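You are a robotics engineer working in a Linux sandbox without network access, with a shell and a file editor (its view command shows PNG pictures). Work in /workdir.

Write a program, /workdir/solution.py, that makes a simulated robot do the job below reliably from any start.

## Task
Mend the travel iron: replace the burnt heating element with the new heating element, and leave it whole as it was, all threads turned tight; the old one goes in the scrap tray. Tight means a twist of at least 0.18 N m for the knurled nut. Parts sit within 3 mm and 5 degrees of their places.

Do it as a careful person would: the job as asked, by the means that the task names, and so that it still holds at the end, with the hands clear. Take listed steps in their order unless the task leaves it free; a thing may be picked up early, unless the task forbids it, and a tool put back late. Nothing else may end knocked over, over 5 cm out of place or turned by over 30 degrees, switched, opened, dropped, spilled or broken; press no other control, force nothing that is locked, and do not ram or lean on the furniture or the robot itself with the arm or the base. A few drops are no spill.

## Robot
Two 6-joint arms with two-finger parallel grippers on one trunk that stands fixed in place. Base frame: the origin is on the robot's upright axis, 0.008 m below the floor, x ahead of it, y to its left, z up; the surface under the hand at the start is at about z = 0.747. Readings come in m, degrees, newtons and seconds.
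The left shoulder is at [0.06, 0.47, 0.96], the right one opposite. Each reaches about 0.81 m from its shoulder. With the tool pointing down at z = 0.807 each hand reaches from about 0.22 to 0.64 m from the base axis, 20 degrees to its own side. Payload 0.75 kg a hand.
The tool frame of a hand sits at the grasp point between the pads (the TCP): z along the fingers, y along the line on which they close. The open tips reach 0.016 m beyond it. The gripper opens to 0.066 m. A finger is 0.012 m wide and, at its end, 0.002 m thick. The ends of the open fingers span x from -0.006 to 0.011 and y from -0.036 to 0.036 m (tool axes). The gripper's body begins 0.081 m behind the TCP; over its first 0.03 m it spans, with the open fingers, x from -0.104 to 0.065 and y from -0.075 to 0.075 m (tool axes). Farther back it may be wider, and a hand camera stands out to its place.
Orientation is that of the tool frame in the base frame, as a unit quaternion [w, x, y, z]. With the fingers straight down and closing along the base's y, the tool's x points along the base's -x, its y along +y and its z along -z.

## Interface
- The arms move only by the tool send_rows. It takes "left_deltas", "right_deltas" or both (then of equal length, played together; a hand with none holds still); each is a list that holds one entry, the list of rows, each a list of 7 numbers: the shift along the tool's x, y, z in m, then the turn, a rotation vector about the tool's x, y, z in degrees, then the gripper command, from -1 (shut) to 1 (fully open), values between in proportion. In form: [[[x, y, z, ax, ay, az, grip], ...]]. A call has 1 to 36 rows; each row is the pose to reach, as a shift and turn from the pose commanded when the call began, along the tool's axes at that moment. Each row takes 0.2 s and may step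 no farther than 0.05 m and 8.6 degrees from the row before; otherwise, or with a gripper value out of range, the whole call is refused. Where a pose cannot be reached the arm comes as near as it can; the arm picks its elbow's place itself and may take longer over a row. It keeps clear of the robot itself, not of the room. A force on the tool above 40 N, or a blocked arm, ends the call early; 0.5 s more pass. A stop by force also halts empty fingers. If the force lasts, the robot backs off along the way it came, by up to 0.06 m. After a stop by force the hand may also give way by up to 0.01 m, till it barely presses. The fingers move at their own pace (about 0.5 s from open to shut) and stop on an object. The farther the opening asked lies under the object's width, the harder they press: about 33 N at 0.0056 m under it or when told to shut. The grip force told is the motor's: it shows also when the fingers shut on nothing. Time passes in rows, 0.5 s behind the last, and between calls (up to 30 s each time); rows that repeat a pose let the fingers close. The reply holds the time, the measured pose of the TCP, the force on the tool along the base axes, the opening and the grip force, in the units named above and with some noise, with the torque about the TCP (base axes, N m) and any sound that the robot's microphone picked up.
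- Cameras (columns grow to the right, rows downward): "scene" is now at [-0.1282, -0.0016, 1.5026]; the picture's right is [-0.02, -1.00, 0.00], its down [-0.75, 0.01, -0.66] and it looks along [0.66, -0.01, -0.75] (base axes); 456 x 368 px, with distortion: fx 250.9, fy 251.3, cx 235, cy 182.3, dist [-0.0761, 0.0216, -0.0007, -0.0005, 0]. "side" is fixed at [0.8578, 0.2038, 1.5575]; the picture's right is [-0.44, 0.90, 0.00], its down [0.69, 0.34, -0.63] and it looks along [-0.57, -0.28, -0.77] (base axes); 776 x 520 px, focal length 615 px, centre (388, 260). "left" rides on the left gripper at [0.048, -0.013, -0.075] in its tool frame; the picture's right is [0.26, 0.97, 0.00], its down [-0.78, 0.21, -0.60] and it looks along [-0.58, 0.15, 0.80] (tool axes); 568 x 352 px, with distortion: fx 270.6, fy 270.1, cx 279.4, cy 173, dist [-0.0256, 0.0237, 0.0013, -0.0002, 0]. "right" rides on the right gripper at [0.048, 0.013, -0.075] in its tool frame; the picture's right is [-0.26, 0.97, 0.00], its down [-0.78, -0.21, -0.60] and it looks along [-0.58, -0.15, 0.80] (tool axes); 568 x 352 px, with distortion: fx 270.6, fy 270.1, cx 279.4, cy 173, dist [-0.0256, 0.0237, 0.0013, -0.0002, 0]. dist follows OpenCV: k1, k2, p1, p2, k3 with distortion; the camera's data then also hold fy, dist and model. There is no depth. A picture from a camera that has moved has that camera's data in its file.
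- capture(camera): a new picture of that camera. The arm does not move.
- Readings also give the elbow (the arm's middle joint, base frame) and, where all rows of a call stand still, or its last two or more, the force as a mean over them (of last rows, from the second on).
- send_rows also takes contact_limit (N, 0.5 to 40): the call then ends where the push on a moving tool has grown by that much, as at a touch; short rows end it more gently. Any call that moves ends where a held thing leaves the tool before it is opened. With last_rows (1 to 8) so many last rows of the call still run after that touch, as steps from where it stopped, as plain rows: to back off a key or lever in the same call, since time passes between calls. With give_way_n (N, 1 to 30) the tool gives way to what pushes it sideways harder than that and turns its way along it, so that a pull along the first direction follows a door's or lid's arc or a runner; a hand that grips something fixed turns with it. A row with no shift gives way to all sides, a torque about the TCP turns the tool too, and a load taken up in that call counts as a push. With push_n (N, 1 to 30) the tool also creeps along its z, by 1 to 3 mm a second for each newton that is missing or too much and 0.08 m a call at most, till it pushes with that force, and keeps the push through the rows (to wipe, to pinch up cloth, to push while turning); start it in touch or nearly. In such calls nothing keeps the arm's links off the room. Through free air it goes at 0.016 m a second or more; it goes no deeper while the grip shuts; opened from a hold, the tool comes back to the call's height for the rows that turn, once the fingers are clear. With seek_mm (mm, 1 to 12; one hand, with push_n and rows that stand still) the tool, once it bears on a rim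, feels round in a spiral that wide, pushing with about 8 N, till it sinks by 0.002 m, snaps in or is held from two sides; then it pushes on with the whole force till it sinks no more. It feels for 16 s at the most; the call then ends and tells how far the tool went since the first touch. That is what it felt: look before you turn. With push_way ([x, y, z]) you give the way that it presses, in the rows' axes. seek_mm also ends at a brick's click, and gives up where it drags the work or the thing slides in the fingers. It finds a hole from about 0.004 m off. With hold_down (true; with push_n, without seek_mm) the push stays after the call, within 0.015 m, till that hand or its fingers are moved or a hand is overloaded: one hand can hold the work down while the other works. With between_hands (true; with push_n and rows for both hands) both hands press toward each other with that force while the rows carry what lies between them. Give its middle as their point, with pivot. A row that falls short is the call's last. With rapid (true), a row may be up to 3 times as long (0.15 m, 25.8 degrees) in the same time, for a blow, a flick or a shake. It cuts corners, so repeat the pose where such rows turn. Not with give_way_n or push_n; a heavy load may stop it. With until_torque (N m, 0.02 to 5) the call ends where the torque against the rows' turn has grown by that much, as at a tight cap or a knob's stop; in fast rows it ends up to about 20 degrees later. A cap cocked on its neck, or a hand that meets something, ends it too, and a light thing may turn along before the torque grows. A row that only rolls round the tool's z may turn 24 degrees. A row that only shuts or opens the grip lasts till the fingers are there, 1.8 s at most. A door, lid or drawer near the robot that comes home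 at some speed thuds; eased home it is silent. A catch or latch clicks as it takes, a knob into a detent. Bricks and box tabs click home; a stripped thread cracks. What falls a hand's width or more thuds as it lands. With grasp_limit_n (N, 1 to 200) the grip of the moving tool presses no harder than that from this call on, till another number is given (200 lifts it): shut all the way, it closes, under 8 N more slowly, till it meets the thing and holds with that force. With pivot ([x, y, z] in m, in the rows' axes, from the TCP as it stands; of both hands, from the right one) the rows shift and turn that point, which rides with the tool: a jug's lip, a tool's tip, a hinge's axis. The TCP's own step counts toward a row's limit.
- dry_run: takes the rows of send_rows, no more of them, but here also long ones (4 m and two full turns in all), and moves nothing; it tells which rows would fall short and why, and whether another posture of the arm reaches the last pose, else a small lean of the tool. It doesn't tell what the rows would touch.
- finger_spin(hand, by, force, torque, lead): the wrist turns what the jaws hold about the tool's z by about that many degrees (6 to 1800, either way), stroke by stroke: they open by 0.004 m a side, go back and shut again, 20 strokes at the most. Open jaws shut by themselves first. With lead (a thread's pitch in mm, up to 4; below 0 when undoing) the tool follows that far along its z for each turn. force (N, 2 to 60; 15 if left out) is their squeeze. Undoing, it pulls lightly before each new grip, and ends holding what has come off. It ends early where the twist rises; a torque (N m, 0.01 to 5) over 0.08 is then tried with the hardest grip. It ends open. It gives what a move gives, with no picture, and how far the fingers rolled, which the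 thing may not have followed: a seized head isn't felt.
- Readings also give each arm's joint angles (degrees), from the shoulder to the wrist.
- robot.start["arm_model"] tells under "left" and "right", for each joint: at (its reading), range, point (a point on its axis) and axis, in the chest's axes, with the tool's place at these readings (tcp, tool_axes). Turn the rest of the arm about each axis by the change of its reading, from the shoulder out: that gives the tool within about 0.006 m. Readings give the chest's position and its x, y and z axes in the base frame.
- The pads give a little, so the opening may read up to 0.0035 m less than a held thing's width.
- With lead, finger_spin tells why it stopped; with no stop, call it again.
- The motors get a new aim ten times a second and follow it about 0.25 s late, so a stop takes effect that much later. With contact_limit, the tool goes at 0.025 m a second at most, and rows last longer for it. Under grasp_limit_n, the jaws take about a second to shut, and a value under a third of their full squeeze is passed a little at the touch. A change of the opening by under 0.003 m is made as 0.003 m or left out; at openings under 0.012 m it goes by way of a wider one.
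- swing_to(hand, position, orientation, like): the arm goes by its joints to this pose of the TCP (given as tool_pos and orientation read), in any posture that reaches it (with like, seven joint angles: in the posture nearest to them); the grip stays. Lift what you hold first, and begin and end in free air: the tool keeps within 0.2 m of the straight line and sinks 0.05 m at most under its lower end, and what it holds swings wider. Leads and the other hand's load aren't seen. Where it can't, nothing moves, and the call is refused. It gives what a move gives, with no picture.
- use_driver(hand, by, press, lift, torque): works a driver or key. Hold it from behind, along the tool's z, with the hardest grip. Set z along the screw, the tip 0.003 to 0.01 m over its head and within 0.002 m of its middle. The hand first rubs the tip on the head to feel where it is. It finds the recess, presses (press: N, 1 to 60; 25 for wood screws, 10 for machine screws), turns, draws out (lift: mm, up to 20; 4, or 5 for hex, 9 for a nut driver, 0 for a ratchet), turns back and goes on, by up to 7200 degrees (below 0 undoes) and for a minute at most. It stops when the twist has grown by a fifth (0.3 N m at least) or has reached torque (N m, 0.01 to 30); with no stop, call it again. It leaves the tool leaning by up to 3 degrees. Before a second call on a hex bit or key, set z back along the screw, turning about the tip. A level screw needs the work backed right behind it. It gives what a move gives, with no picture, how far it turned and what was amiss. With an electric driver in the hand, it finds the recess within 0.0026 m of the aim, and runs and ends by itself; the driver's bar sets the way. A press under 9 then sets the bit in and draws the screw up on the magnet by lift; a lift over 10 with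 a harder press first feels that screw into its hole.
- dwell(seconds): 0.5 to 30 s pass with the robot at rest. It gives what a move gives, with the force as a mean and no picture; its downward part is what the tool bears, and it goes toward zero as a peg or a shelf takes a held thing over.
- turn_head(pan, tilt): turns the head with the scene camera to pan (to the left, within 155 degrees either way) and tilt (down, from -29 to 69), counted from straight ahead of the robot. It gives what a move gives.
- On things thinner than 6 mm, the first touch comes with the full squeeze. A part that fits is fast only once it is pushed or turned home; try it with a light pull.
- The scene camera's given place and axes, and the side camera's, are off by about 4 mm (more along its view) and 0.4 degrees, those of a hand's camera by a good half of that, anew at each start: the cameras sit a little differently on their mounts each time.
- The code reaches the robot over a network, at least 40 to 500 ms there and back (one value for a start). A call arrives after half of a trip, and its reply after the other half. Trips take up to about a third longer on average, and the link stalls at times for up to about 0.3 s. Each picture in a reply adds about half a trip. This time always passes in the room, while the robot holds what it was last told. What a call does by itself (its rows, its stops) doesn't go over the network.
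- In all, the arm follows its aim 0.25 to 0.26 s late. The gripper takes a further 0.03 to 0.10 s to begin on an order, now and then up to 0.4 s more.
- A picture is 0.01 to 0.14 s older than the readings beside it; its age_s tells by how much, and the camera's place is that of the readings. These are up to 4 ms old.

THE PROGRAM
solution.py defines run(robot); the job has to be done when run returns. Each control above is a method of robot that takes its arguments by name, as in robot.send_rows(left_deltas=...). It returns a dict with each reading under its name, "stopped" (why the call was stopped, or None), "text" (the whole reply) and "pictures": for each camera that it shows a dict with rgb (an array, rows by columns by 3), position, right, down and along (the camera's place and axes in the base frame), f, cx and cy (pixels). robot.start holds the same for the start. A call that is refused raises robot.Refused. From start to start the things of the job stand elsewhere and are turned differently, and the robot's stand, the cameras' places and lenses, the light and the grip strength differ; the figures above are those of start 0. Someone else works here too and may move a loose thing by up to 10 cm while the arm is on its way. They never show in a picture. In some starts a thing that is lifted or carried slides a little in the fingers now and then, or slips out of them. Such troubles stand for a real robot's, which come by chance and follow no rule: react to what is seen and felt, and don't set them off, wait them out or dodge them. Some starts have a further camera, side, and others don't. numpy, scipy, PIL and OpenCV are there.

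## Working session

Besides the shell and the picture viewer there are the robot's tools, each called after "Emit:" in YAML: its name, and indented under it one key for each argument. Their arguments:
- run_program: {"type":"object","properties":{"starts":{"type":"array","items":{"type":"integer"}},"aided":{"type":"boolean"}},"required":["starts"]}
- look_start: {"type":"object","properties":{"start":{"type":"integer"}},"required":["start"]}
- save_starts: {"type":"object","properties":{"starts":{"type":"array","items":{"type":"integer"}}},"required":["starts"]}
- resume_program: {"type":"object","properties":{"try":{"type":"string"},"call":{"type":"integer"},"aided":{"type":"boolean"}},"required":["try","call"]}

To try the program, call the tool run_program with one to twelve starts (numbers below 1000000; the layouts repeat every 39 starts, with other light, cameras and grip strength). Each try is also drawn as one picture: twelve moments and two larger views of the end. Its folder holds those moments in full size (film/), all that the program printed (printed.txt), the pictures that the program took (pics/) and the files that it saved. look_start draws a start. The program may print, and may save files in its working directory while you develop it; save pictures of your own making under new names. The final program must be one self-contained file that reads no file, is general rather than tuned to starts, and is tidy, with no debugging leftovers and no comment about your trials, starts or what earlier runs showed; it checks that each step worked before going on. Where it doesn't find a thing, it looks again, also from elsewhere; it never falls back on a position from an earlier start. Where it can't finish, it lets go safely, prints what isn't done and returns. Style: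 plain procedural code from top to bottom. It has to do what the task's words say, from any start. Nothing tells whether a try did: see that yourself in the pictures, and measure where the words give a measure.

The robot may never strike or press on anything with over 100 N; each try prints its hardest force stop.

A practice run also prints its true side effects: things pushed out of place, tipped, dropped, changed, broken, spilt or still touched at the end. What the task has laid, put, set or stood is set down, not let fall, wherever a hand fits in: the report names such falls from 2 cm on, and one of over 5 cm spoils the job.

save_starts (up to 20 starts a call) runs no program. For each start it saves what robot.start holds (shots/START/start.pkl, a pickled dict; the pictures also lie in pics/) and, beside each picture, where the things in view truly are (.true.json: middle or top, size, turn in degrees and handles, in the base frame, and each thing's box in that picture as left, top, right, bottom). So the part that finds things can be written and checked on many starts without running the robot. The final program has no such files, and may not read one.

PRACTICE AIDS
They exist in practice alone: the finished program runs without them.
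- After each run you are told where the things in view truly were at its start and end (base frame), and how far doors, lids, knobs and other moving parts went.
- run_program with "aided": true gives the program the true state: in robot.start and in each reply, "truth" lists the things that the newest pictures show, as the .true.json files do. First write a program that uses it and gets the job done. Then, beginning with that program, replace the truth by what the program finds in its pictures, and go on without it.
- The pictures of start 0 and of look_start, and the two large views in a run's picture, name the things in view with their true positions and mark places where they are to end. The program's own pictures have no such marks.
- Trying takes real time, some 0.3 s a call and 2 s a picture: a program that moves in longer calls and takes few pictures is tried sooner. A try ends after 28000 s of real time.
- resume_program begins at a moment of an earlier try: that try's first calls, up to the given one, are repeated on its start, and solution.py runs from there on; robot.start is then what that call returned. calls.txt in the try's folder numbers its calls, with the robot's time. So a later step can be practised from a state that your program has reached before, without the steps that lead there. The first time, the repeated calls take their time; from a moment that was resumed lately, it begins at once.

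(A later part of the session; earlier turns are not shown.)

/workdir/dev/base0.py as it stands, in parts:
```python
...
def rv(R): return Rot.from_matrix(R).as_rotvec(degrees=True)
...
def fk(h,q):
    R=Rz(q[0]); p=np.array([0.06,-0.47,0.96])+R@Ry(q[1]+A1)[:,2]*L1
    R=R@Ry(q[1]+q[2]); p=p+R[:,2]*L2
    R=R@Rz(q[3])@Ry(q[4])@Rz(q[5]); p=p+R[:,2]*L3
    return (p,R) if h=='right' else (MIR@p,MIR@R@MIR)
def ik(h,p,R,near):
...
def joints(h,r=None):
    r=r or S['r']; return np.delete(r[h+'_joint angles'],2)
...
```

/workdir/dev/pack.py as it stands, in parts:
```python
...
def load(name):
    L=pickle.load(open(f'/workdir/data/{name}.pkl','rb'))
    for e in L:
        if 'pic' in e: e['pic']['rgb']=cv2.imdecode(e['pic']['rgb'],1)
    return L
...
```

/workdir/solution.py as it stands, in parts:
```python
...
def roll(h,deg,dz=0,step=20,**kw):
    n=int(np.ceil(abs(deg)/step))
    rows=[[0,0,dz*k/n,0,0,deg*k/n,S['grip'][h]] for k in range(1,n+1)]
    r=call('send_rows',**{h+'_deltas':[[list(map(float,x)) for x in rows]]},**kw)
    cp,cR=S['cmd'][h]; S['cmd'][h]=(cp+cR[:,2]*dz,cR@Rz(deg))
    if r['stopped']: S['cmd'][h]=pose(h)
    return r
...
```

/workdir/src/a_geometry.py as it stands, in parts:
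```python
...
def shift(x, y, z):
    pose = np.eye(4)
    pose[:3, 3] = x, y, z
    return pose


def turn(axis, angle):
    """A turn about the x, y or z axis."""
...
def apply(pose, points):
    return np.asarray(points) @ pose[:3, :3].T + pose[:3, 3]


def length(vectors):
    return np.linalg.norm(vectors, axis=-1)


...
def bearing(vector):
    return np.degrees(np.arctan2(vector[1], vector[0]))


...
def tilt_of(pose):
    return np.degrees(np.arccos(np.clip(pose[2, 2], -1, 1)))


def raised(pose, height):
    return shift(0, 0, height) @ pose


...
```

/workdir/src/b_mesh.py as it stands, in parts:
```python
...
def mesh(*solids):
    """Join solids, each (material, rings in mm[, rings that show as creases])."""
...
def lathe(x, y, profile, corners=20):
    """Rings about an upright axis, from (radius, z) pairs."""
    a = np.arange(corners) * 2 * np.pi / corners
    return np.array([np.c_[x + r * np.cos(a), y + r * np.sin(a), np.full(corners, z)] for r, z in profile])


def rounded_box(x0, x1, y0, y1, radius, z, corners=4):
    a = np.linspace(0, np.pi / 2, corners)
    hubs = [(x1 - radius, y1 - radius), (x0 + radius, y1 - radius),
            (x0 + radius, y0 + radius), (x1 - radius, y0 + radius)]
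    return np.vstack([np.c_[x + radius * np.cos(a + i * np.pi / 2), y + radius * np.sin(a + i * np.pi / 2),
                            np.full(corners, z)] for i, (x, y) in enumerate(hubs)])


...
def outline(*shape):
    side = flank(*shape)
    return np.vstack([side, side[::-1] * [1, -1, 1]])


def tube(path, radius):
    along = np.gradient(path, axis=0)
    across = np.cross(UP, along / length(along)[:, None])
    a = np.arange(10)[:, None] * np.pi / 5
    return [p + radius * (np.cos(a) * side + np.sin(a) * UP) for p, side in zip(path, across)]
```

```bash
cd /workdir && cat > /tmp/v.py <<'E'
exec(open('/workdir/dev/base0.py').read())
np.set_printoptions(precision=2)
def jac(h,q):
    p,R=fk(h,q); J=[]
    for d in np.eye(6):
        a,B=fk(h,q+d*.01); J.append(np.r_[a-p,np.radians(rv(B@R.T))]/np.radians(.01))
    return np.array(J).T
for s in range(1,5):
    L=pickle.load(open(f'runs/014_start{s}/log.pkl','rb'))
    for h in('left','right'):
        E=np.array([e['qc'][h]-joints(h,e['r']) for e in L])
        T=np.array([jac(h,joints(h,e['r'])).T@np.r_[e['r'][h+'_force'],e['r'][h+'_moment']] for e in L])
        if s==1 and h=='left':
            for e,t,l in list(zip(E,T,L))[23:46]: print(l['tag'].ljust(6),e,t,l['r'][h+'_force'],l['r'][h+'_moment'])
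        E=E.reshape(4,-1,6); T=T.reshape(4,-1,6); Tm=T.mean(1,keepdims=True); E=(E-E.mean(1,keepdims=True)).reshape(-1,6); T=(T-Tm).reshape(-1,6)
        k=(E*T).sum(0)/(E*E).sum(0)
        print(s,h,'k Nm/deg',k,'res',(T-k*E).std(0),'mean j1',Tm[:,0,1])
E
python3 /tmp/v.py; cat runs/007*/printed.txt | cut -c1-330 | head -30
```

```text
2.5    [ 0.13 -0.34 -0.72  0.    0.16  0.43] [ 0.19  0.59  2.92 -0.07  1.84 -0.01] [-7.9, 7.1, -0.8] [-0.12, -0.25, 0.0]
0.2    [ 0.03 -0.14 -0.92  0.2   0.36  0.33] [-0.08  0.82  2.89 -0.25  1.79 -0.03] [-6.8, 7.0, -1.1] [0.0, -0.19, -0.03]
0.2    [ 0.13 -0.44 -0.62  0.2   0.06 -0.07] [ 0.22  0.75  3.04 -0.06  1.9  -0.03] [-7.9, 7.2, -1.0] [-0.1, -0.2, -0.02]
0      [ 0.13 -0.44 -0.62  0.2   0.06 -0.07] [-0.17  1.19  3.34 -0.27  1.89 -0.04] [-7.5, 8.0, -2.0] [-0.11, -0.26, -0.03]
dwell  [ 0.13 -0.44 -0.62  0.2   0.06 -0.07] [-0.06  1.02  3.12 -0.21  1.8  -0.05] [-7.3, 7.5, -1.7] [-0.12, -0.25, -0.04]
-0.3   [-0.07 -0.74 -0.32 -0.1  -0.24 -0.37] [ 0.11  0.36  1.37 -0.03  0.84  0.04] [-3.6, 3.1, -0.5] [-0.01, -0.12, 0.04]
-0.3   [-0.17 -1.04 -0.12 -0.2  -0.14  0.03] [-0.1  -0.31 -2.14  0.02 -1.37  0.03] [6.0, -5.6, 0.4] [0.18, 0.19, 0.02]
-0.3   [-0.17 -1.34 -0.02 -0.3  -0.24 -0.07] [-0.06  0.51  0.21  0.06 -0.26  0.02] [0.0, 0.1, -1.6] [-0.23, -0.13, 0.03]
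-0.3   [ 0.03 -1.64  0.18 -0.3  -0.24  0.03] [-0.27  0.22 -2.57  0.05 -1.95  0.  ] [8.5, -7.2, -1.0] [0.1, 0.29, 0.0]
-0.3   [-0.07 -2.04  0.28 -0.3  -0.44 -0.17] [ 0.22  0.12 -3.37  0.28 -2.55  0.09] [9.8, -10.0, -1.2] [0.11, 0.24, 0.09]
-0.3   [ 0.03 -1.94 -0.12 -0.3  -0.34  0.13] [ 0.13 -0.23 -3.46  0.21 -2.44  0.06] [9.7, -9.4, -0.4] [0.12, 0.24, 0.06]
-0.3   [-0.17 -1.94 -0.02  0.   -0.24 -0.07] [-0.04 -0.46 -3.63  0.03 -2.43  0.01] [10.2, -9.1, 0.2] [0.19, 0.23, 0.01]
-0.3   [-0.07 -1.84 -0.12 -0.3  -0.04 -0.07] [-0.11 -0.28 -3.59  0.03 -2.48 -0.01] [10.5, -9.0, -0.2] [0.14, 0.25, -0.01]
-2.5   [-0.07 -1.64 -0.42 -0.4  -0.04 -0.17] [ 0.45 -0.15 -3.35  0.22 -2.32  0.03] [9.5, -8.8, -0.2] [0.12, 0.24, 0.04]
-0.1   [-0.17 -1.74 -0.32 -0.5  -0.14 -0.17] [ 0.47  0.07 -3.19  0.23 -2.35  0.04] [9.3, -8.7, -0.8] [0.08, 0.18, 0.05]
-0.1   [ 0.03 -1.74 -0.22 -0.6  -0.24 -0.07] [ 0.07  0.29 -2.48  0.09 -1.99  0.03] [8.0, -6.5, -1.3] [-0.01, 0.1, 0.03]
0      [ 0.03 -1.74 -0.22 -0.6  -0.24 -0.07] [ 0.41  0.63 -1.93  0.19 -1.72 -0.01] [6.6, -6.2, -1.9] [0.01, 0.1, -0.01]
dwell  [ 0.03 -1.74 -0.22 -0.6  -0.24 -0.07] [-0.36  0.45 -2.29 -0.11 -1.91  0.04] [8.3, -5.6, -1.6] [0.02, 0.09, 0.04]
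1      [ 0.13 -0.74 -0.62  0.3  -0.04  0.23] [-0.21  1.36  2.75 -0.18  1.28 -0.08] [-5.7, 5.4, -2.9] [-0.12, -0.27, -0.09]
1      [ 0.13 -0.04 -1.32  0.    0.56  0.23] [ 0.5   0.86  3.01  0.11  1.7  -0.05] [-8.3, 5.8, -1.7] [-0.15, -0.28, -0.05]
1      [ 0.03 -0.34 -0.72  0.2   0.06  0.33] [-0.01  0.89  3.33 -0.14  1.99 -0.03] [-8.4, 7.6, -1.5] [-0.1, -0.26, -0.03]
0.1    [ 0.13 -0.24 -0.82  0.2   0.16  0.33] [ 0.01  0.35  2.33 -0.15  1.57 -0.1 ] [-6.2, 5.8, -0.3] [-0.03, -0.14, -0.1]
0.1    [ 0.03 -0.24 -0.72  0.3   0.16  0.23] [ 0.08  1.22  3.42 -0.13  1.89 -0.05] [-8.2, 7.3, -2.3] [-0.11, -0.29, -0.05]
1 left k Nm/deg [-0.86  0.33 -5.   -0.28  4.91 -0.11] res [0.39 0.7  1.68 0.13 1.45 0.04] mean j1 [0.22 0.45 0.28 0.52]
1 right k Nm/deg [-1.16  0.66 -4.6  -0.26  3.39 -0.08] res [0.44 0.71 1.93 0.13 1.94 0.03] mean j1 [0.27 0.32 0.34 0.29]
2 left k Nm/deg [-0.67  0.46 -4.13 -0.27  3.68 -0.09] res [0.44 0.94 2.07 0.14 1.91 0.04] mean j1 [0.23 0.19 0.68 0.57]
2 right k Nm/deg [-1.16  0.47 -4.63 -0.28  2.29 -0.13] res [0.47 0.89 2.05 0.14 2.07 0.04] mean j1 [0.21 0.28 0.9  0.49]
3 left k Nm/deg [-0.88  0.34 -4.82 -0.25  3.35 -0.07] res [0.46 0.81 1.74 0.12 1.66 0.03] mean j1 [0.22 0.36 0.12 0.46]
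3 right k Nm/deg [-0.84  0.5  -3.85 -0.32  4.22 -0.07] res [0.45 0.71 1.59 0.15 1.47 0.04] mean j1 [0.22 0.45 0.59 0.5 ]
4 left k Nm/deg [-0.76  0.3  -4.52 -0.26  4.4  -0.09] res [0.36 0.61 1.35 0.12 1.38 0.04] mean j1 [ 0.22  0.26 -0.04  0.2 ]
4 right k Nm/deg [-1.15  0.69 -4.46 -0.29  4.06 -0.1 ] res [0.41 0.76 1.81 0.14 1.78 0.04] mean j1 [0.22 0.29 0.32 0.4 ]
down left t 8.2 p [0.3277 0.0719 0.8317] err mm [ -0.5   2.4 -11. ] deg [1.  0.7 0.1] F [2.2, -3.2, -1.3] M [-0.09, -0.06, 0.0] op 0.0661 0.1 q [56.1, 34.1, 0.0, 84.5, -0.1, 61.8, -21.1]  
 right t 14.4 p [ 0.3517 -0.0288  0.8069] err mm [  1.2 -10.8 -13.7] deg [-1.4  0.8 -0.6] F [-4.1, -8.6, -1.8] M [0.67, 0.08, -0.06] op 0.0129 0.1 q [42.0, 38.8, 0.0, 98.3, 75.5, 43.4, -119.5]  
press right t 16.4 p [ 0.3515 -0.0254  0.8024] err mm [ 1.  -7.4 -8.2] deg [-1.   0.9 -0.4] F [-4.4, -7.8, 4.0] M [0.39, 0.1, 0.13] op 0.0129 0.1 q [42.2, 39.8, 0.0, 97.9, 76.8, 43.4, -120.7]  
press right t 17.6 p [ 0.348  -0.0226  0.7935] err mm [-2.5 -4.6 -7.1] deg [-0.9  0.9  0. ] F [-4.9, -6.0, 4.9] M [0.06, 0.1, 0.17] op 0.0129 0.1 q [42.7, 41.2, 0.0, 97.4, 77.7, 43.3, -122.0]  
press right t 18.8 p [ 0.3508 -0.0185  0.7913] err mm [ 0.3 -0.5  0.7] deg [ 0.1  0.6 -0.3] F [-3.7, -5.2, 8.9] M [0.2, 0.13, 0.18] op 0.0129 0.0 q [42.7, 42.0, 0.0, 96.7, 79.5, 43.3, -123.6]  
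press right t 20.0 p [ 0.3549 -0.0142  0.7911] err mm [ 4.4  3.8 10.5] deg [ 1.2  0.1 -0.5] F [-3.7, -3.7, 16.2] M [0.28, -0.04, 0.02] op 0.0129 0.0 q [42.7, 42.8, 0.0, 95.9, 81.1, 43.2, -125.2]  
press right t 21.1 p [ 0.3581 -0.0108  0.7912] err mm [ 7.6  7.2 20.6] deg [ 2.2 -0.4 -0.8] F [-3.6, -5.4, 23.5] M [0.33, -0.04, 0.0] op 0.0129 0.0 q [42.6, 43.4, 0.0, 95.3, 82.7, 43.3, -126.6]  
press right t 22.4 p [ 0.3615 -0.0077  0.791 ] err mm [11.  10.3 30.4] deg [ 3.2 -0.5 -1.2] F [-5.1, -5.8, 29.5] M [0.19, 0.01, 0.01] op 0.0129 0.0 q [42.6, 44.0, 0.0, 94.7, 84.2, 43.3, -127.8]  
press right t 23.6 p [ 0.3645 -0.0044  0.7908] err mm [14.  13.6 40.2] deg [ 4.1 -0.8 -1.6] F [-7.0, -6.5, 36.0] M [0.14, 0.09, 0.0] op 0.0129 0.0 q [42.6, 44.6, 0.0, 94.1, 85.7, 43.4, -129.1]  
    travel iron sole plate [0.331, 0.058, 0.773] [0.181, 0.09, 0.057] -77.0 0 [0.744, 0.802]
grip left t 26.2 p [0.3296 0.0747 0.8319] err mm [  1.4   5.2 -10.8] deg [ 1.2  0.5 -0.5] F [3.7, -2.1, 0.6] M [0.06, 0.05, -0.21] op 0.0204 33.1 q [55.8, 34.0, 0.0, 84.6, -0.2, 61.9, -21.8]  
    travel iron sole plate [0.331, 0.058, 0.773] [0.181, 0.09, 0.057] -77.0 0 [0.744, 0.802]
    travel iron hood [0.331, 0.058, 0.773] [0.178, 0.087, 0.034] -77.0 0 [0.756, 0.791]
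    travel iron handle [0.328, 0.07, 0.819] [0.129, 0.025, 0.065] -77.0 0 [0.787, 0.852]
lift left t 27.9 p [0.3288 0.0745 0.8345] err mm [  2.2   8.7 -16.2] deg [ 1.9  0.8 -1.2] F [-0.9, 4.3, -5.5] M [-0.09, -0.18, -0.24] op 0.0202 33.0 q [55.9, 34.0, 0.0, 84.2, -0.3, 62.8, -21.8]  {'heard': 'pop'}
    travel iron sole plate [0.33, 0.058, 0.773] [0.181, 0.09, 0.057] -77.0 0 [0.744, 0.802]
    travel iron handle [0.327, 0.07, 0.822] [0.129, 0.025, 0.065] -76.0 0 [0.789, 0.854]
lift left t 29.0 p [0.3286 0.0743 0.8356] err mm [  2.8  12.  -23.1] deg [ 2.9  1.3 -1.7] F [4.1, -2.3, -7.5] M [0.0, -0.28, -0.42] op 0.0202 33.0 q [55.9, 34.0, 0.0, 83.9, -0.2, 63.3, -21.6]  
    travel iron sole plate [0.33, 0.058, 0.773] [0.181, 0.09, 0.057] -76.0 0 [0.744, 0.802]
    travel iron handle [0.327, 0.07, 0.823] [0.129, 0.025, 0.065] -76.0 0 [0.79, 0.855]
lift left t 30.2 p [0.3279 0.0728 0.8393] err mm [  2.7  13.8 -27.4] deg [ 3.7  1.8 -1.4] F [4.5, -1.9, -9.0] M [-0.03, 0.01, -0.31] op 0.0202 33.7 q [56.0, 33.6, 0.0, 83.9, -0.1, 63.4, -20.8]  
    travel iron sole plate [0.329, 0.057, 0.773] [0.181, 0.09, 0.057] -75.0 0 [0.744, 0.802]
    travel iron handle [0.326, 0.069, 0.827] [0.129, 0.025, 0.065] -75.0 1 [0.793, 0.86]
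lift left t 31.4 p [0.3211 0.0641 0.8532] err mm [ -4.2   6.9 -21.5] deg [ 2.8  1.5 -0.4] F [0.9, -1.8, -6.9] M [0.0, -0.07, -0.01] op 0.0199 33.0 q [57.2, 32.0, 0.0, 83.8, 0.3, 63.4, -18.9]  
    travel iron sole plate [0.329, 0.057, 0.773] [0.181, 0.09, 0.057] -75.0 0 [0.744, 0.802]
    travel iron handle [0.319, 0.06, 0.84] [0.129, 0.025, 0.065] -74.0 1 [0.807, 0.874]
lift left t 32.6 p [0.3279 0.0698 0.8596] err mm [ -4.3   5.7 -23.1] deg [2.4 1.6 0.1] F [0.8, -1.5, -6.6] M [-0.17, -0.09, 0.01] op 0.0199 33.2 q [56.1, 31.6, 0.0, 83.0, 0.3, 65.2, -20.6]  
    travel iron sole plate [0.329, 0.057, 0.773] [0.181, 0.09, 0.057] -75.0 0 [0.744, 0.802]
    travel iron handle [0.326, 0.066, 0.847] [0.129, 0.025, 0.065] -74.0 2 [0.813, 0.881]
lift left t 33.8 p [0.3281 0.0695 0.8669] err mm [ -4.2   4.2 -23.8] deg [2.2 1.6 0.4] F [1.0, -1.8, -7.1] M [-0.21, -0.05, 0.06] op 0.0199 32.8 q [56.1, 31.1, 0.0, 82.4, 0.2, 66.3, -20.9]  
```

```bash
cd /workdir && cat > /tmp/v.py <<'E'
exec(open('/workdir/dev/base0.py').read())
import re
np.set_printoptions(precision=2)
def jac(h,q):
    p,R=fk(h,q); J=[]
    for d in np.eye(6):
        a,B=fk(h,q+d*.01); J.append(np.r_[a-p,np.radians(rv(B@R.T))]/np.radians(.01))
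    return np.array(J).T
for f in('007','005'):
  for l in open(f'runs/{f}_start17/printed.txt'):
    if 'err mm' not in l: continue
    h='left' if ' left ' in l else 'right'
    p,e,d,F,M,q=[np.array(x.replace(',',' ').split(),float) for x in re.findall(r'\[([-\d., ]+)\]',l)[:6]]
    q=np.delete(q,2); p2,R=fk(h,q); qc=ik(h,p2-e/1000,Rot.from_rotvec(-d,degrees=True).as_matrix()@R,q); J=jac(h,q)
    print(l[:12],q-qc,'JF',J.T@np.r_[F,M],'F',F,M,'Jz',J[2])
E
python3 /tmp/v.py; python3 - <<'E'
import pickle
s=pickle.load(open('/workdir/shots/0/start.pkl','rb')); print(s.keys()); print(s['text'][:100])
E
```

```text
down left t  [-0.12  1.35 -0.07  0.03 -0.06 -0.03] JF [-0.02  0.02 -1.1  -0.01 -0.89  0.  ] F [ 2.2 -3.2 -1.3] [-0.09 -0.06  0.  ] Jz [ 0.   -0.48 -0.26 -0.    0.    0.  ]
 right t 14. [-0.89  0.86  1.09 -0.18 -0.25 -0.52] JF [-0.76  1.88  3.19 -0.73  0.66 -0.02] F [-4.1 -8.6 -1.8] [ 0.67  0.08 -0.06] Jz [ 0.   -0.51 -0.28  0.09  0.08  0.  ]
press right  [-0.69  0.56  0.51 -0.55  0.16  0.35] JF [-0.19 -0.9   1.68 -0.43  1.21 -0.08] F [-4.4 -7.8  4. ] [0.39 0.1  0.13] Jz [ 0.   -0.51 -0.28  0.09  0.08 -0.  ]
press right  [-0.2   0.47  0.47 -0.5   0.17  0.44] JF [ 0.64 -1.21  1.41 -0.42  1.32 -0.05] F [-4.9 -6.   4.9] [0.06 0.1  0.17] Jz [ 0.   -0.52 -0.27  0.09  0.08  0.  ]
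press right  [-0.16 -0.01  0.    0.08  0.33  0.48] JF [ 0.34 -3.62 -0.3   0.15  1.54 -0.05] F [-3.7 -5.2  8.9] [0.2  0.13 0.18] Jz [ 0.   -0.52 -0.28  0.09  0.09  0.  ]
press right  [-0.2  -0.66 -0.62  0.36  0.6   0.66] JF [ 0.62 -7.85 -2.9   1.01  2.06 -0.09] F [-3.7 -3.7 16.2] [ 0.28 -0.04  0.02] Jz [ 0.   -0.53 -0.28  0.09  0.09  0.  ]
press right  [-0.21 -1.58 -0.8   0.78  0.72  0.73] JF [  0.04 -11.65  -4.67   1.58   2.7   -0.08] F [-3.6 -5.4 23.5] [ 0.33 -0.04  0.  ] Jz [ 0.   -0.53 -0.28  0.09  0.09  0.  ]
press right  [-0.32 -2.38 -1.05  1.12  1.08  1.15] JF [  0.62 -14.6   -5.84   1.94   3.51  -0.03] F [-5.1 -5.8 29.5] [0.19 0.01 0.01] Jz [ 0.   -0.53 -0.28  0.09  0.09  0.  ]
press right  [-0.31 -3.29 -1.15  1.51  1.19  1.43] JF [  1.28 -17.82  -7.07   2.38   4.51   0.05] F [-7.  -6.5 36. ] [0.14 0.09 0.  ] Jz [-0.   -0.54 -0.29  0.09  0.1   0.  ]
grip left t  [-0.38  1.15  0.26 -0.29 -0.13 -0.74] JF [-0.69 -0.7  -1.39 -0.43 -0.68 -0.21] F [ 3.7 -2.1  0.6] [ 0.06  0.05 -0.21] Jz [ 0.   -0.48 -0.26 -0.    0.    0.  ]
lift left t  [-0.63  1.63  0.54 -0.44 -0.15 -1.63] JF [-0.56  2.97  2.65 -0.49  0.62 -0.24] F [-0.9  4.3 -5.5] [-0.09 -0.18 -0.24] Jz [ 0.   -0.48 -0.26 -0.    0.    0.  ]
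lift left t  [-0.86  2.45  0.52 -0.57  0.17 -2.3 ] JF [-0.58  2.9   0.37 -0.77 -1.03 -0.41] F [ 4.1 -2.3 -7.5] [ 0.   -0.28 -0.42] Jz [ 0.   -0.48 -0.26 -0.    0.    0.  ]
lift left t  [-0.97  3.06  0.31 -0.56  0.71 -2.12] JF [-0.97  3.79  0.96 -0.6  -0.86 -0.31] F [ 4.5 -1.9 -9. ] [-0.03  0.01 -0.31] Jz [ 0.   -0.48 -0.26 -0.    0.    0.  ]
lift left t  [ 0.08  2.24  0.49 -0.28  0.44 -0.21] JF [ 0.11  3.08  1.18 -0.02 -0.42 -0.01] F [ 0.9 -1.8 -6.9] [ 0.   -0.07 -0.01] Jz [ 0.   -0.48 -0.27  0.   -0.   -0.  ]
lift left t  [ 0.05  2.3   0.74 -0.02 -0.16  0.16] JF [ 0.07  2.82  1.06  0.05 -0.52  0.01] F [ 0.8 -1.5 -6.6] [-0.17 -0.09  0.01] Jz [ 0.   -0.48 -0.27  0.   -0.    0.  ]
lift left t  [ 0.1   2.41  0.69  0.09 -0.39  0.46] JF [ 0.02  3.03  1.1   0.12 -0.61  0.06] F [ 1.  -1.8 -7.1] [-0.21 -0.05  0.06] Jz [ 0.   -0.48 -0.28  0.   -0.    0.  ]
lift left t  [ 0.07  2.42  0.56 -0.17 -0.07  0.33] JF [-0.    3.09  1.27  0.15 -0.56  0.1 ] F [ 0.7 -1.4 -7.2] [-0.24 -0.07  0.1 ] Jz [ 0.   -0.48 -0.28 -0.    0.    0.  ]
lift left t  [ 0.04  2.36  0.61 -0.04 -0.23 -0.05] JF [-0.01  2.45  1.11 -0.1  -0.39 -0.  ] F [ 0.5 -0.7 -5.7] [-0.13 -0.21  0.  ] Jz [ 0.   -0.48 -0.28  0.   -0.    0.  ]
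swing left t [ 0.03  0.04  1.17 -0.15 -0.1   0.18] JF [ 0.67  0.64  2.72  0.17  1.94 -0.04] F [-5.9  6.4  0.3] [ 0.23  0.06 -0.04] Jz [ 0.   -0.47 -0.28 -0.    0.    0.  ]
dwell left t [ 0.02  0.1   1.09 -0.15 -0.08  0.17] JF [-0.08  0.75  3.01 -0.14  2.17  0.  ] F [-5.1  7.9  0.3] [0.3  0.07 0.  ] Jz [ 0.   -0.48 -0.28 -0.    0.    0.  ]
dwell left t [ 0.02  0.1   1.09 -0.15 -0.08  0.17] JF [ 0.05  0.47  2.97 -0.05  2.24 -0.02] F [-5.6  8.2  0.9] [ 0.25  0.09 -0.02] Jz [ 0.   -0.48 -0.28 -0.    0.    0.  ]
dwell left t [ 0.02  0.1   1.09 -0.15 -0.08  0.17] JF [ 0.16  0.79  3.01 -0.03  2.11 -0.01] F [-5.5  7.6  0.1] [ 0.25  0.06 -0.01] Jz [ 0.   -0.48 -0.28 -0.    0.    0.  ]
settle left  [-0.05  0.41  0.87  0.02 -0.06  0.04] JF [-0.25  0.74  2.49 -0.08  1.49  0.05] F [-4.2  7.  -0.8] [-0.1  -0.09  0.05] Jz [ 0.   -0.48 -0.28  0.    0.    0.  ]
settle left  [-0.08  0.71  0.68  0.11 -0.12  0.08] JF [0.19 0.09 1.35 0.08 0.91 0.03] F [-3.3  4.1  0.2] [-0.1  -0.09  0.03] Jz [ 0.   -0.48 -0.28  0.    0.    0.  ]
settle left  [-0.14  0.97  0.57 -0.03 -0.23  0.07] JF [-0.24  0.41  0.74 -0.    0.32  0.02] F [-0.8  2.  -0.8] [-0.13  0.01  0.02] Jz [ 0.   -0.48 -0.28 -0.    0.    0.  ]
settle left  [-0.07  1.35  0.25 -0.3  -0.1   0.02] JF [-0.07 -0.19 -1.94 -0.15 -1.34 -0.02] F [ 4.2 -5.9 -0.3] [ 0.15 -0.04 -0.02] Jz [ 0.   -0.48 -0.28 -0.    0.    0.  ]
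step0+1 left [ 0.09  1.01  0.82 -0.18 -0.5   0.14] JF [ 0.06  0.17 -0.97 -0.07 -0.8  -0.04] F [ 2.3 -3.5 -0.8] [ 0.07 -0.04 -0.04] Jz [ 0.   -0.48 -0.28 -0.    0.    0.  ]
step0+1 left [ 0.08  0.79  1.22 -0.19 -0.68  0.14] JF [-0.08  1.06  1.33 -0.16  0.42 -0.02] F [-1.5  2.6 -2.2] [-0.08 -0.2  -0.02] Jz [ 0.   -0.48 -0.28 -0.    0.    0.  ]
step0+1 left [ 0.11  0.62  1.21 -0.19 -0.5   0.16] JF [-0.09  1.43  2.37 -0.1   1.02  0.01] F [-3.4  5.3 -2.7] [-0.15 -0.2   0.01] Jz [ 0.   -0.48 -0.28 -0.    0.    0.  ]
step0+1 left [ 0.02  0.43  1.45 -0.28 -0.62  0.2 ] JF [ 0.84  0.79  1.99  0.25  1.08 -0.02] F [-4.9  4.1 -1.2] [-0.08 -0.14 -0.02] Jz [ 0.   -0.48 -0.29 -0.    0.    0.  ]
step0-1 left [-0.18  0.66  1.08 -0.28 -0.47  0.01] JF [ 0.12  1.25  2.75 -0.08  1.46 -0.04] F [-4.7  6.5 -1.9] [-0.05 -0.17 -0.04] Jz [ 0.   -0.48 -0.29 -0.    0.    0.  ]
step0-1 left [-0.27  0.91  0.68 -0.19 -0.26 -0.21] JF [-0.19  0.19 -0.6  -0.16 -0.58 -0.02] F [ 1.9 -2.  -0.8] [ 0.01 -0.08 -0.02] Jz [ 0.   -0.48 -0.29 -0.    0.    0.  ]
step0-1 left [-0.24  1.02  0.51 -0.18 -0.2  -0.19] JF [-0.1  -0.61 -2.41 -0.15 -1.44 -0.04] F [ 4.9 -6.7  0.7] [ 0.23  0.05 -0.04] Jz [ 0.   -0.48 -0.28 -0.    0.    0.  ]
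step0-1 left [-0.27  1.23  0.45 -0.15 -0.21 -0.23] JF [ 0.01 -0.41 -2.46 -0.08 -1.56 -0.01] F [ 5.  -7.4  0.2] [ 0.23  0.06 -0.01] Jz [ 0.   -0.48 -0.28 -0.    0.    0.  ]
step1+1 left [-0.11  1.53  0.33 -0.15 -0.03 -0.06] JF [-0.09 -0.27 -3.36 -0.15 -2.35 -0.05] F [  7.3 -10.3  -0.7] [ 0.19  0.03 -0.05] Jz [ 0.   -0.48 -0.28 -0.    0.    0.  ]
step1+1 left [-0.    1.97 -0.03 -0.1   0.17  0.03] JF [ 0.14  0.28 -3.16 -0.02 -2.42 -0.01] F [  7.1 -11.   -1.9] [ 0.2   0.05 -0.01] Jz [ 0.   -0.48 -0.28 -0.    0.    0.  ]
step1+1 left [ 0.13  1.82  0.04 -0.1   0.26  0.16] JF [ 0.13  0.18 -3.3  -0.03 -2.43  0.  ] F [  7.3 -11.3  -1.6] [0.26 0.08 0.  ] Jz [ 0.   -0.48 -0.28 -0.    0.    0.  ]
step1+1 left [ 0.04  1.98 -0.1  -0.11  0.22  0.07] JF [ 0.24 -0.06 -3.3   0.02 -2.34  0.  ] F [  6.8 -10.9  -1.1] [0.23 0.06 0.  ] Jz [ 0.   -0.47 -0.28 -0.    0.    0.  ]
step1-1 left [-0.1   1.67  0.42 -0.1   0.02 -0.06] JF [ 0.2   1.13 -1.02 -0.03 -1.36 -0.05] F [ 3.3 -5.4 -3.4] [-0.03 -0.11 -0.05] Jz [ 0.   -0.48 -0.28 -0.    0.    0.  ]
step1-1 left [-0.22  1.26  1.11 -0.13 -0.4  -0.18] JF [-0.23  1.64  1.37 -0.21  0.21 -0.09] F [-0.4  1.8 -3.5] [-0.07 -0.12 -0.09] Jz [ 0.   -0.47 -0.28 -0.    0.    0.  ]
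step1-1 left [-0.21  1.04  0.9  -0.15 -0.47 -0.16] JF [-0.43  1.42  2.13 -0.29  0.86 -0.05] F [-2.1  4.9 -2.7] [-0.1  -0.18 -0.05] Jz [ 0.   -0.48 -0.28 -0.    0.    0.  ]
step1-1 left [-0.18  0.71  0.89 -0.12 -0.36 -0.14] JF [ 0.07  0.92  2.18 -0.05  1.1  -0.03] F [-3.8  5.5 -1.6] [-0.16 -0.18 -0.03] Jz [ 0.   -0.48 -0.29 -0.   -0.    0.  ]
step2+1 left [-0.11  0.79  0.93 -0.26 -0.44 -0.04] JF [-0.27  1.02  2.36 -0.17  1.22 -0.04] F [-3.4  6.2 -1.7] [-0.13 -0.14 -0.04] Jz [ 0.   -0.48 -0.29 -0.    0.    0.  ]
step2+1 left [-0.15  0.88  0.91 -0.18 -0.46 -0.1 ] JF [-0.14  1.71  2.67 -0.13  1.11 -0.02] F [-3.5  5.8 -3.3] [-0.16 -0.19 -0.02] Jz [ 0.   -0.48 -0.29 -0.    0.    0.  ]
step2+1 left [-0.12  1.02  1.01 -0.15 -0.57 -0.08] JF [-0.07  1.44  2.2  -0.11  0.9  -0.03] F [-2.9  4.7 -2.8] [-0.13 -0.16 -0.03] Jz [ 0.   -0.48 -0.29 -0.    0.    0.  ]
step2+1 left [-0.04  1.19  0.87 -0.27 -0.43  0.04] JF [-0.03  1.71  2.13 -0.08  0.71 -0.02] F [-2.5  3.9 -3.5] [-0.14 -0.17 -0.02] Jz [ 0.   -0.48 -0.29 -0.    0.    0.  ]
step2-1 left [-0.05  1.09  0.63 -0.27 -0.09  0.03] JF [-0.17  0.45 -0.56 -0.11 -0.47 -0.  ] F [ 2.3 -2.8 -0.8] [0.24 0.1  0.  ] Jz [ 0.   -0.48 -0.29 -0.    0.    0.  ]
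step2-1 left [-0.08  0.86  0.6  -0.26 -0.19 -0.01] JF [ 0.14 -0.63 -1.38  0.   -0.63  0.02] F [ 2.1 -3.7  1.3] [0.22 0.07 0.02] Jz [ 0.   -0.48 -0.29 -0.    0.    0.  ]
step2-1 left [-0.16  0.82  0.48 -0.12 -0.05 -0.12] JF [-0.02 -0.82 -2.02 -0.12 -1.02 -0.02] F [ 3.6 -5.2  1.5] [ 0.26  0.05 -0.02] Jz [ 0.   -0.48 -0.29 -0.   -0.    0.  ]
step2-1 left [-0.11  0.7   0.31 -0.18 -0.04 -0.05] JF [ 0.46 -0.76 -1.51  0.13 -0.64 -0.05] F [ 1.8 -4.2  1.6] [ 0.22  0.13 -0.05] Jz [ 0.   -0.48 -0.29 -0.   -0.    0.  ]
down left t  [-0.11  0.37  0.5  -0.   -0.15 -0.21] JF [ 0.03  0.69  2.86 -0.1   1.7  -0.04] F [-5.2  7.8  0.6] [-0.1  -0.16 -0.04] Jz [ 0.   -0.48 -0.26  0.    0.    0.  ]
grip left t  [-0.23  0.59  0.18 -0.41  0.31 -0.24] JF [-0.6  -0.86 -0.   -0.39  0.53 -0.11] F [0.5 1.9 2.7] [ 0.27  0.08 -0.11] Jz [ 0.   -0.48 -0.26 -0.    0.    0.  ]
lift left t  [-0.14  1.03  0.52 -0.34 -0.19  0.31] JF [-0.37  3.17  2.53 -0.23  0.36 -0.03] F [-1.2  3.3 -6.4] [-0.21 -0.23 -0.03] Jz [ 0.   -0.48 -0.26  0.    0.    0.  ]
lift left t  [-0.17  1.38  0.93 -0.19 -0.62  0.21] JF [-0.34  3.75  2.16 -0.21 -0.21 -0.04] F [ 0.1  1.3 -8.4] [-0.28 -0.25 -0.04] Jz [ 0.   -0.48 -0.26  0.    0.01  0.  ]
lift left t  [-0.14  1.89  1.02 -0.13 -0.58  0.21] JF [-0.49  4.29  2.43 -0.24 -0.25 -0.04] F [ 0.4  1.4 -9.6] [-0.3  -0.22 -0.04] Jz [ 0.   -0.47 -0.26  0.    0.01  0.  ]
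lift left t  [-0.03  2.23  1.45 -0.3  -0.74  0.4 ] JF [-0.03  5.65  3.6  -0.05 -0.01 -0.02] F [ -1.4   2.3 -12.2] [-0.35 -0.26 -0.02] Jz [ 0.   -0.47 -0.26  0.    0.01  0.  ]
lift left t  [-0.02  2.64  1.64 -0.24 -0.7   0.28] JF [-0.17  5.92  2.3  -0.11 -1.08 -0.01] F [  1.8  -2.  -14.1] [-0.3  -0.25 -0.01] Jz [ 0.   -0.47 -0.25  0.    0.01  0.  ]
lift left t  [-0.02  3.03  1.75 -0.28 -0.62  0.19] JF [ 0.02  7.04  3.09 -0.06 -0.9   0.01] F [  1.2  -1.9 -16.1] [-0.15 -0.19  0.01] Jz [ 0.   -0.47 -0.25  0.    0.01  0.  ]
lift left t  [-0.07  3.21  1.88 -0.15 -0.74  0.1 ] JF [-0.18  7.35  2.65 -0.15 -1.36 -0.04] F [  2.9  -3.5 -17.3] [-0.15 -0.16 -0.04] Jz [ 0.   -0.47 -0.25  0.    0.01  0.  ]
lift left t  [-0.02  3.37  1.52 -0.15 -0.54  0.14] JF [-0.04  7.27  2.83 -0.05 -1.23 -0.01] F [  2.2  -3.1 -16.9] [-0.18 -0.15 -0.01] Jz [ 0.   -0.47 -0.26  0.    0.01  0.  ]
lift left t  [-0.05  3.26  1.83 -0.15 -0.74  0.21] JF [-0.13  7.45  2.93 -0.11 -1.26 -0.02] F [  2.4  -3.  -17.3] [-0.19 -0.17 -0.02] Jz [ 0.   -0.47 -0.26  0.    0.01  0.  ]
lift left t  [-0.05  3.18  1.82 -0.15 -0.65  0.1 ] JF [-0.28  7.54  2.96 -0.13 -1.27  0.  ] F [  2.8  -3.1 -17.4] [-0.16 -0.12  0.  ] Jz [ 0.   -0.47 -0.26  0.    0.01  0.  ]
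lift left t  [-0.03  3.22  1.91 -0.15 -0.78  0.22] JF [-0.18  7.36  3.01 -0.09 -1.19  0.01] F [  2.3  -2.8 -16.9] [-0.17 -0.15  0.01] Jz [ 0.   -0.47 -0.26  0.    0.01  0.  ]
lift left t  [-0.04  3.3   1.71 -0.15 -0.66  0.11] JF [ 0.08  7.51  2.9   0.03 -1.35  0.01] F [  2.3  -3.8 -17.3] [-0.18 -0.13  0.01] Jz [ 0.   -0.47 -0.26  0.    0.01  0.  ]
dict_keys(['stopped', 'text', 't', 'left_tool_pos', 'left_orientation', 'left_force', 'left_moment', 'left_opening', 'left_finger_force', 'left_joint angles', 'left_elbow', 'right_tool_pos', 'right_orientation', 'right_force', 'right_moment', 'right_opening', 'right_finger_force', 'right_joint angles', 'right_elbow', 'chest position', 'chest axes', 'head pan, tilt', 'pictures', 'arm_model'])
t: 0.0
left_tool_pos: [0.2762, 0.0849, 1.066]
left_orientation: [-0.004, 0.002, 1.0, 0.007]
left_for
```

```bash
cd /workdir && cat > src/c_models.py <<'E'
# Tint of each material against the table (see tint): mean and spread.
COLOURS = {
    "table": ((0, 0, 0), (0.5, 0.06, 0.08)),
    "teal": ((0.2, -0.3, 0.05), (0.5, 0.08, 0.08)),
    "steel": ((0.45, 0.15, 0.12), (0.5, 0.07, 0.1)),
    "brass": ((0, 0.45, -0.9), (0.6, 0.15, 0.3)),
    "cream": ((0.55, 0.17, 0.0), (0.4, 0.05, 0.1)),
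    "copper": ((0.1, 0.65, -0.35), (0.6, 0.2, 0.2)),
    "soot": ((-0.9, 0.3, 0.1), (0.3, 0.15, 0.15)),
    "black": ((-1.3, 0.1, 0.1), (0.3, 0.2, 0.2)),
    "hole": ((-0.6, 0.1, 0.1), (0.4, 0.4, 0.4)),
}
REAR_PIN, FRONT_PIN = -43.4, 52.5


def iron_outline(heel, nose, half, z):
    return outline(heel, nose, half, z, heel + 0.228 * (nose - heel), 2.73, 0.129, 3.2, 6.3)


def holes(z, outer, middle):
    return [("hole", lathe(x, 0, [(r, z), (r, z + 0.05)], 14))
            for x, r in ((REAR_PIN, outer), (0, middle), (FRONT_PIN, outer))]


def element_model(metal, ceramic):
    plate = [outline(-57.8, 81.9, 29.5, z, -28.5, 2.57, 0.089, 3.5, 2.6) for z in (12.1, 15.6)]
    rim = tube(outline(-47.6, 72.2, 24.2, 19.4, -21.4, 2.4, 0.063, 5, 0)[1:-1], 4.1)
    blocks = [(ceramic, [rounded_box(-57.3, -46.6, y - 6.4, y + 6.4, 0.5, z, 2) for z in (15.6, 24.4)], 1)
              for y in (-19.1, 19.1)]
    contacts = [("brass", lathe(-51.9, y, [(2.1, 24.4), (2.1, 25.5)], 10)) for y in (-19.1, 19.1)]
    return mesh((metal, plate), (metal, rim), *blocks, *contacts, *holes(15.6, 4.6, 3.8))


def finger_model(side):
    wedge = np.array([[(28.3, 7.7, -67.4), (28.3, 28.9, -67.4), (-31.2, 29.1, -67.4), (-31.2, 7.9, -67.4)],
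                      [(7.6, 0.6, 19), (7.6, 2.6, 19), (-2.3, 2.6, 19), (-2.3, 0.6, 19)]])
    hub = lathe(-44, 0, [(20, 9), (20, 45)], 12)[..., [1, 2, 0]]
    return mesh(*[("black", (rings * [1, side, 1])[:, ::side]) for rings in (wedge, hub)])


# All parts share one frame, in which they sit assembled: origin under the stud, x to the nose, z up.
MODELS = {
    "sole": mesh(("steel", [iron_outline(-72.8, 106.8, 44.8, 0), iron_outline(-73, 107, 45, 10.5),
                            iron_outline(-71.5, 105.5, 43.5, 12)], 1),
                 ("steel", lathe(0, 0, [(3.05, 11), (3.05, 55.5), (2, 57)], 12), 2),
                 *[("steel", lathe(x, 0, [(4.1, 11), (4.1, 54.1), (2.3, 55.9)], 12), 2)
                   for x in (REAR_PIN, FRONT_PIN)]),
    "burnt element": element_model("soot", "soot"),
    "new element": element_model("copper", "cream"),
    "hood": mesh(("teal", [iron_outline(-71.5, 105.5, 43.5, 12.1), iron_outline(-70.6, 102.5, 41.6, 28.1),
                           iron_outline(-69.7, 96.1, 40.6, 30), iron_outline(-63.5, 77.2, 22.2, 36)]),
                 ("steel", [rounded_box(-60.6 + c, 69.8 - c, c - 16, 16 - c, 14.2 - c, z, 6)
                            for c, z in ((0, 36), (0, 40.8), (0.9, 41.7))]),
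                 ("black", [rounded_box(-67.2, -62.6, -19.7, 19.7, 1, z, 2) for z in (30, 45.7)]),
                 *holes(41.7, 4.7, 4.1)),
    "nut": mesh(("brass", lathe(0, 0, [(12, 42), (13, 43), (13, 54), (12, 55)], 28)),
                ("hole", lathe(0, 0, [(4.2, 55), (4.2, 55.05)], 14))),
    "handle": mesh(("cream", lathe(0, 94.1, [(7.8, -64), (11.1, -60.3), (12.1, -32), (12.5, 0), (12.1, 32),
                                             (11.1, 60.3), (7.8, 64)])[..., [2, 0, 1]] + [4.5, 0, 0]),
                   *[("cream", lathe(x, 0, [(11.7, 42.4), (10.3, 65.6), (10.3, 88)]))
                     for x in (REAR_PIN, FRONT_PIN)]),
}
FINGERS = {side: finger_model(side) for side in (1, -1)}


E
cat > src/e_arms.py <<'E'
# ---------------------------------------------------------------- arms

SHOULDER = np.array([0.06, -0.47, 0.96])
UPPER_ARM, ELBOW_SET, FOREARM, WRIST = 0.30585, 11.227, 0.3, 0.1997
MIRROR = {"left": np.diag([1.0, -1, 1, 1]), "right": np.eye(4)}
LOWEST, HIGHEST = np.array([[-175, -104, 2, -175, -105, -175], [175, 70, 178, 175, 126, 175]])
STIFFNESS = np.array([0.75, 4.6, 4.0, 1.3, 2.5, 0.18])  # N m per degree
WIDEST = 0.066


def tool_at(hand, joints):
    """Forward kinematics."""
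    pose = (shift(*SHOULDER) @ turn("z", joints[0]) @ turn("y", joints[1] + ELBOW_SET) @ shift(0, 0, UPPER_ARM)
            @ turn("y", joints[2] - ELBOW_SET) @ shift(0, 0, FOREARM)
            @ turn("z", joints[3]) @ turn("y", joints[4]) @ turn("z", joints[5]) @ shift(0, 0, WRIST))
    return MIRROR[hand] @ pose @ MIRROR[hand]


def joints_for(hand, pose):
    """Inverse kinematics, elbow up. Out of reach, the arm is stretched."""
    pose = MIRROR[hand] @ pose @ MIRROR[hand]
    wrist = pose[:3, 3] - WRIST * pose[:3, 2] - SHOULDER
    span = length(wrist)
    slope = bearing([wrist[2], length(wrist[:2])])
    upper, fore = (np.degrees(np.arccos(np.clip((a * a + span * span - b * b) / (2 * a * span), -1, 1)))
                   for a, b in ((UPPER_ARM, FOREARM), (FOREARM, UPPER_ARM)))
    rest = turn("y", -slope - fore) @ turn("z", -bearing(wrist)) @ pose
    return np.array([bearing(wrist), slope - upper - ELBOW_SET, upper + fore + ELBOW_SET,
                     bearing(rest[:2, 2]), tilt_of(rest), bearing(rest[2, :2] * [-1, 1])])


E
cat > dev/build.py <<'E'
import glob,sys
s=''.join(open(f).read() for f in sorted(glob.glob('/workdir/src/*.py')))
for f in sys.argv[1:]: s+='\n'+open(f).read()
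open('/workdir/solution.py','w').write(s.rstrip()+'\n')
compile(s,'solution.py','exec'); print(len(s.splitlines()),'lines')
E
cat > dev/collect.py <<'E'
import pickle
def run(robot):
    T={t['name']:t for t in robot.start['truth']}; log=[]; rng=np.random.default_rng(int(robot.start['left_tool_pos'][0]*1e4))
    S={'r':robot.start}
    def snap(c,tag):
        r=robot.capture(camera=c); p=dict(r['pictures'][c]); p['rgb']=cv2.imencode('.png',p['rgb'])[1]
        log.append(dict(tag=tag,cam=c,pic=p,truth=r.get('truth'),r={k:v for k,v in S['r'].items() if k not in('pictures','truth')}))
    def swing(h,P):
        q=Rotation.from_matrix(P[:3,:3]).as_quat()
        S['r']=robot.swing_to(hand=h,position=P[:3,3].tolist(),orientation=np.roll(q,1).tolist(),like=np.insert(joints_for(h,P),2,0).tolist())
    DOWN=turn('y',180)
    def home(h): swing(h,MIRROR[h]@shift(.3,-.55,1.05)@DOWN@MIRROR[h])
    for h in HANDS: home(h)
    S['r']=robot.turn_head(pan=0,tilt=52); snap('scene','survey')
    for h,name,n in(('left','travel iron sole plate',7),('right','travel iron sole plate',4),('right','new heating element',3)):
        c=np.array(T[name]['centre']); az=bearing(c-apply(MIRROR[h],SHOULDER)); done=0
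        for i in range(3000):
            R=turn('z',az)@turn('y',-rng.uniform(0,10+i/10))@turn('z',rng.uniform(-170,170))@DOWN; s=1 if h=='right' else -1
            P=shift(*(c-apply(R,np.array([.048,.013*s,-.075])+np.array([-.5,-.13*s,.856])*rng.uniform(.2,.3))))@R
            q=joints_for(h,P)
            if q[2]<30 or q[4]<15 or P[2,3]<c[2]+.11 or P[0,3]<.27 or abs(q[5])>170: continue
            try: swing(h,raised(P,.07)); swing(h,raised(P,.012))
            except robot.Refused as e: continue
            snap(h,name); swing(h,raised(P,.07)); done+=1
            if done==n: break
        if h=='left': home(h)
    print(robot.dry_run(right_deltas=[[[0,0,0,0,0,0,1],[0,.5,0,0,0,0,1]]]))
    pickle.dump(log,open('log.pkl','wb'))
E
python3 dev/build.py dev/collect.py
```

```text
441 lines
```

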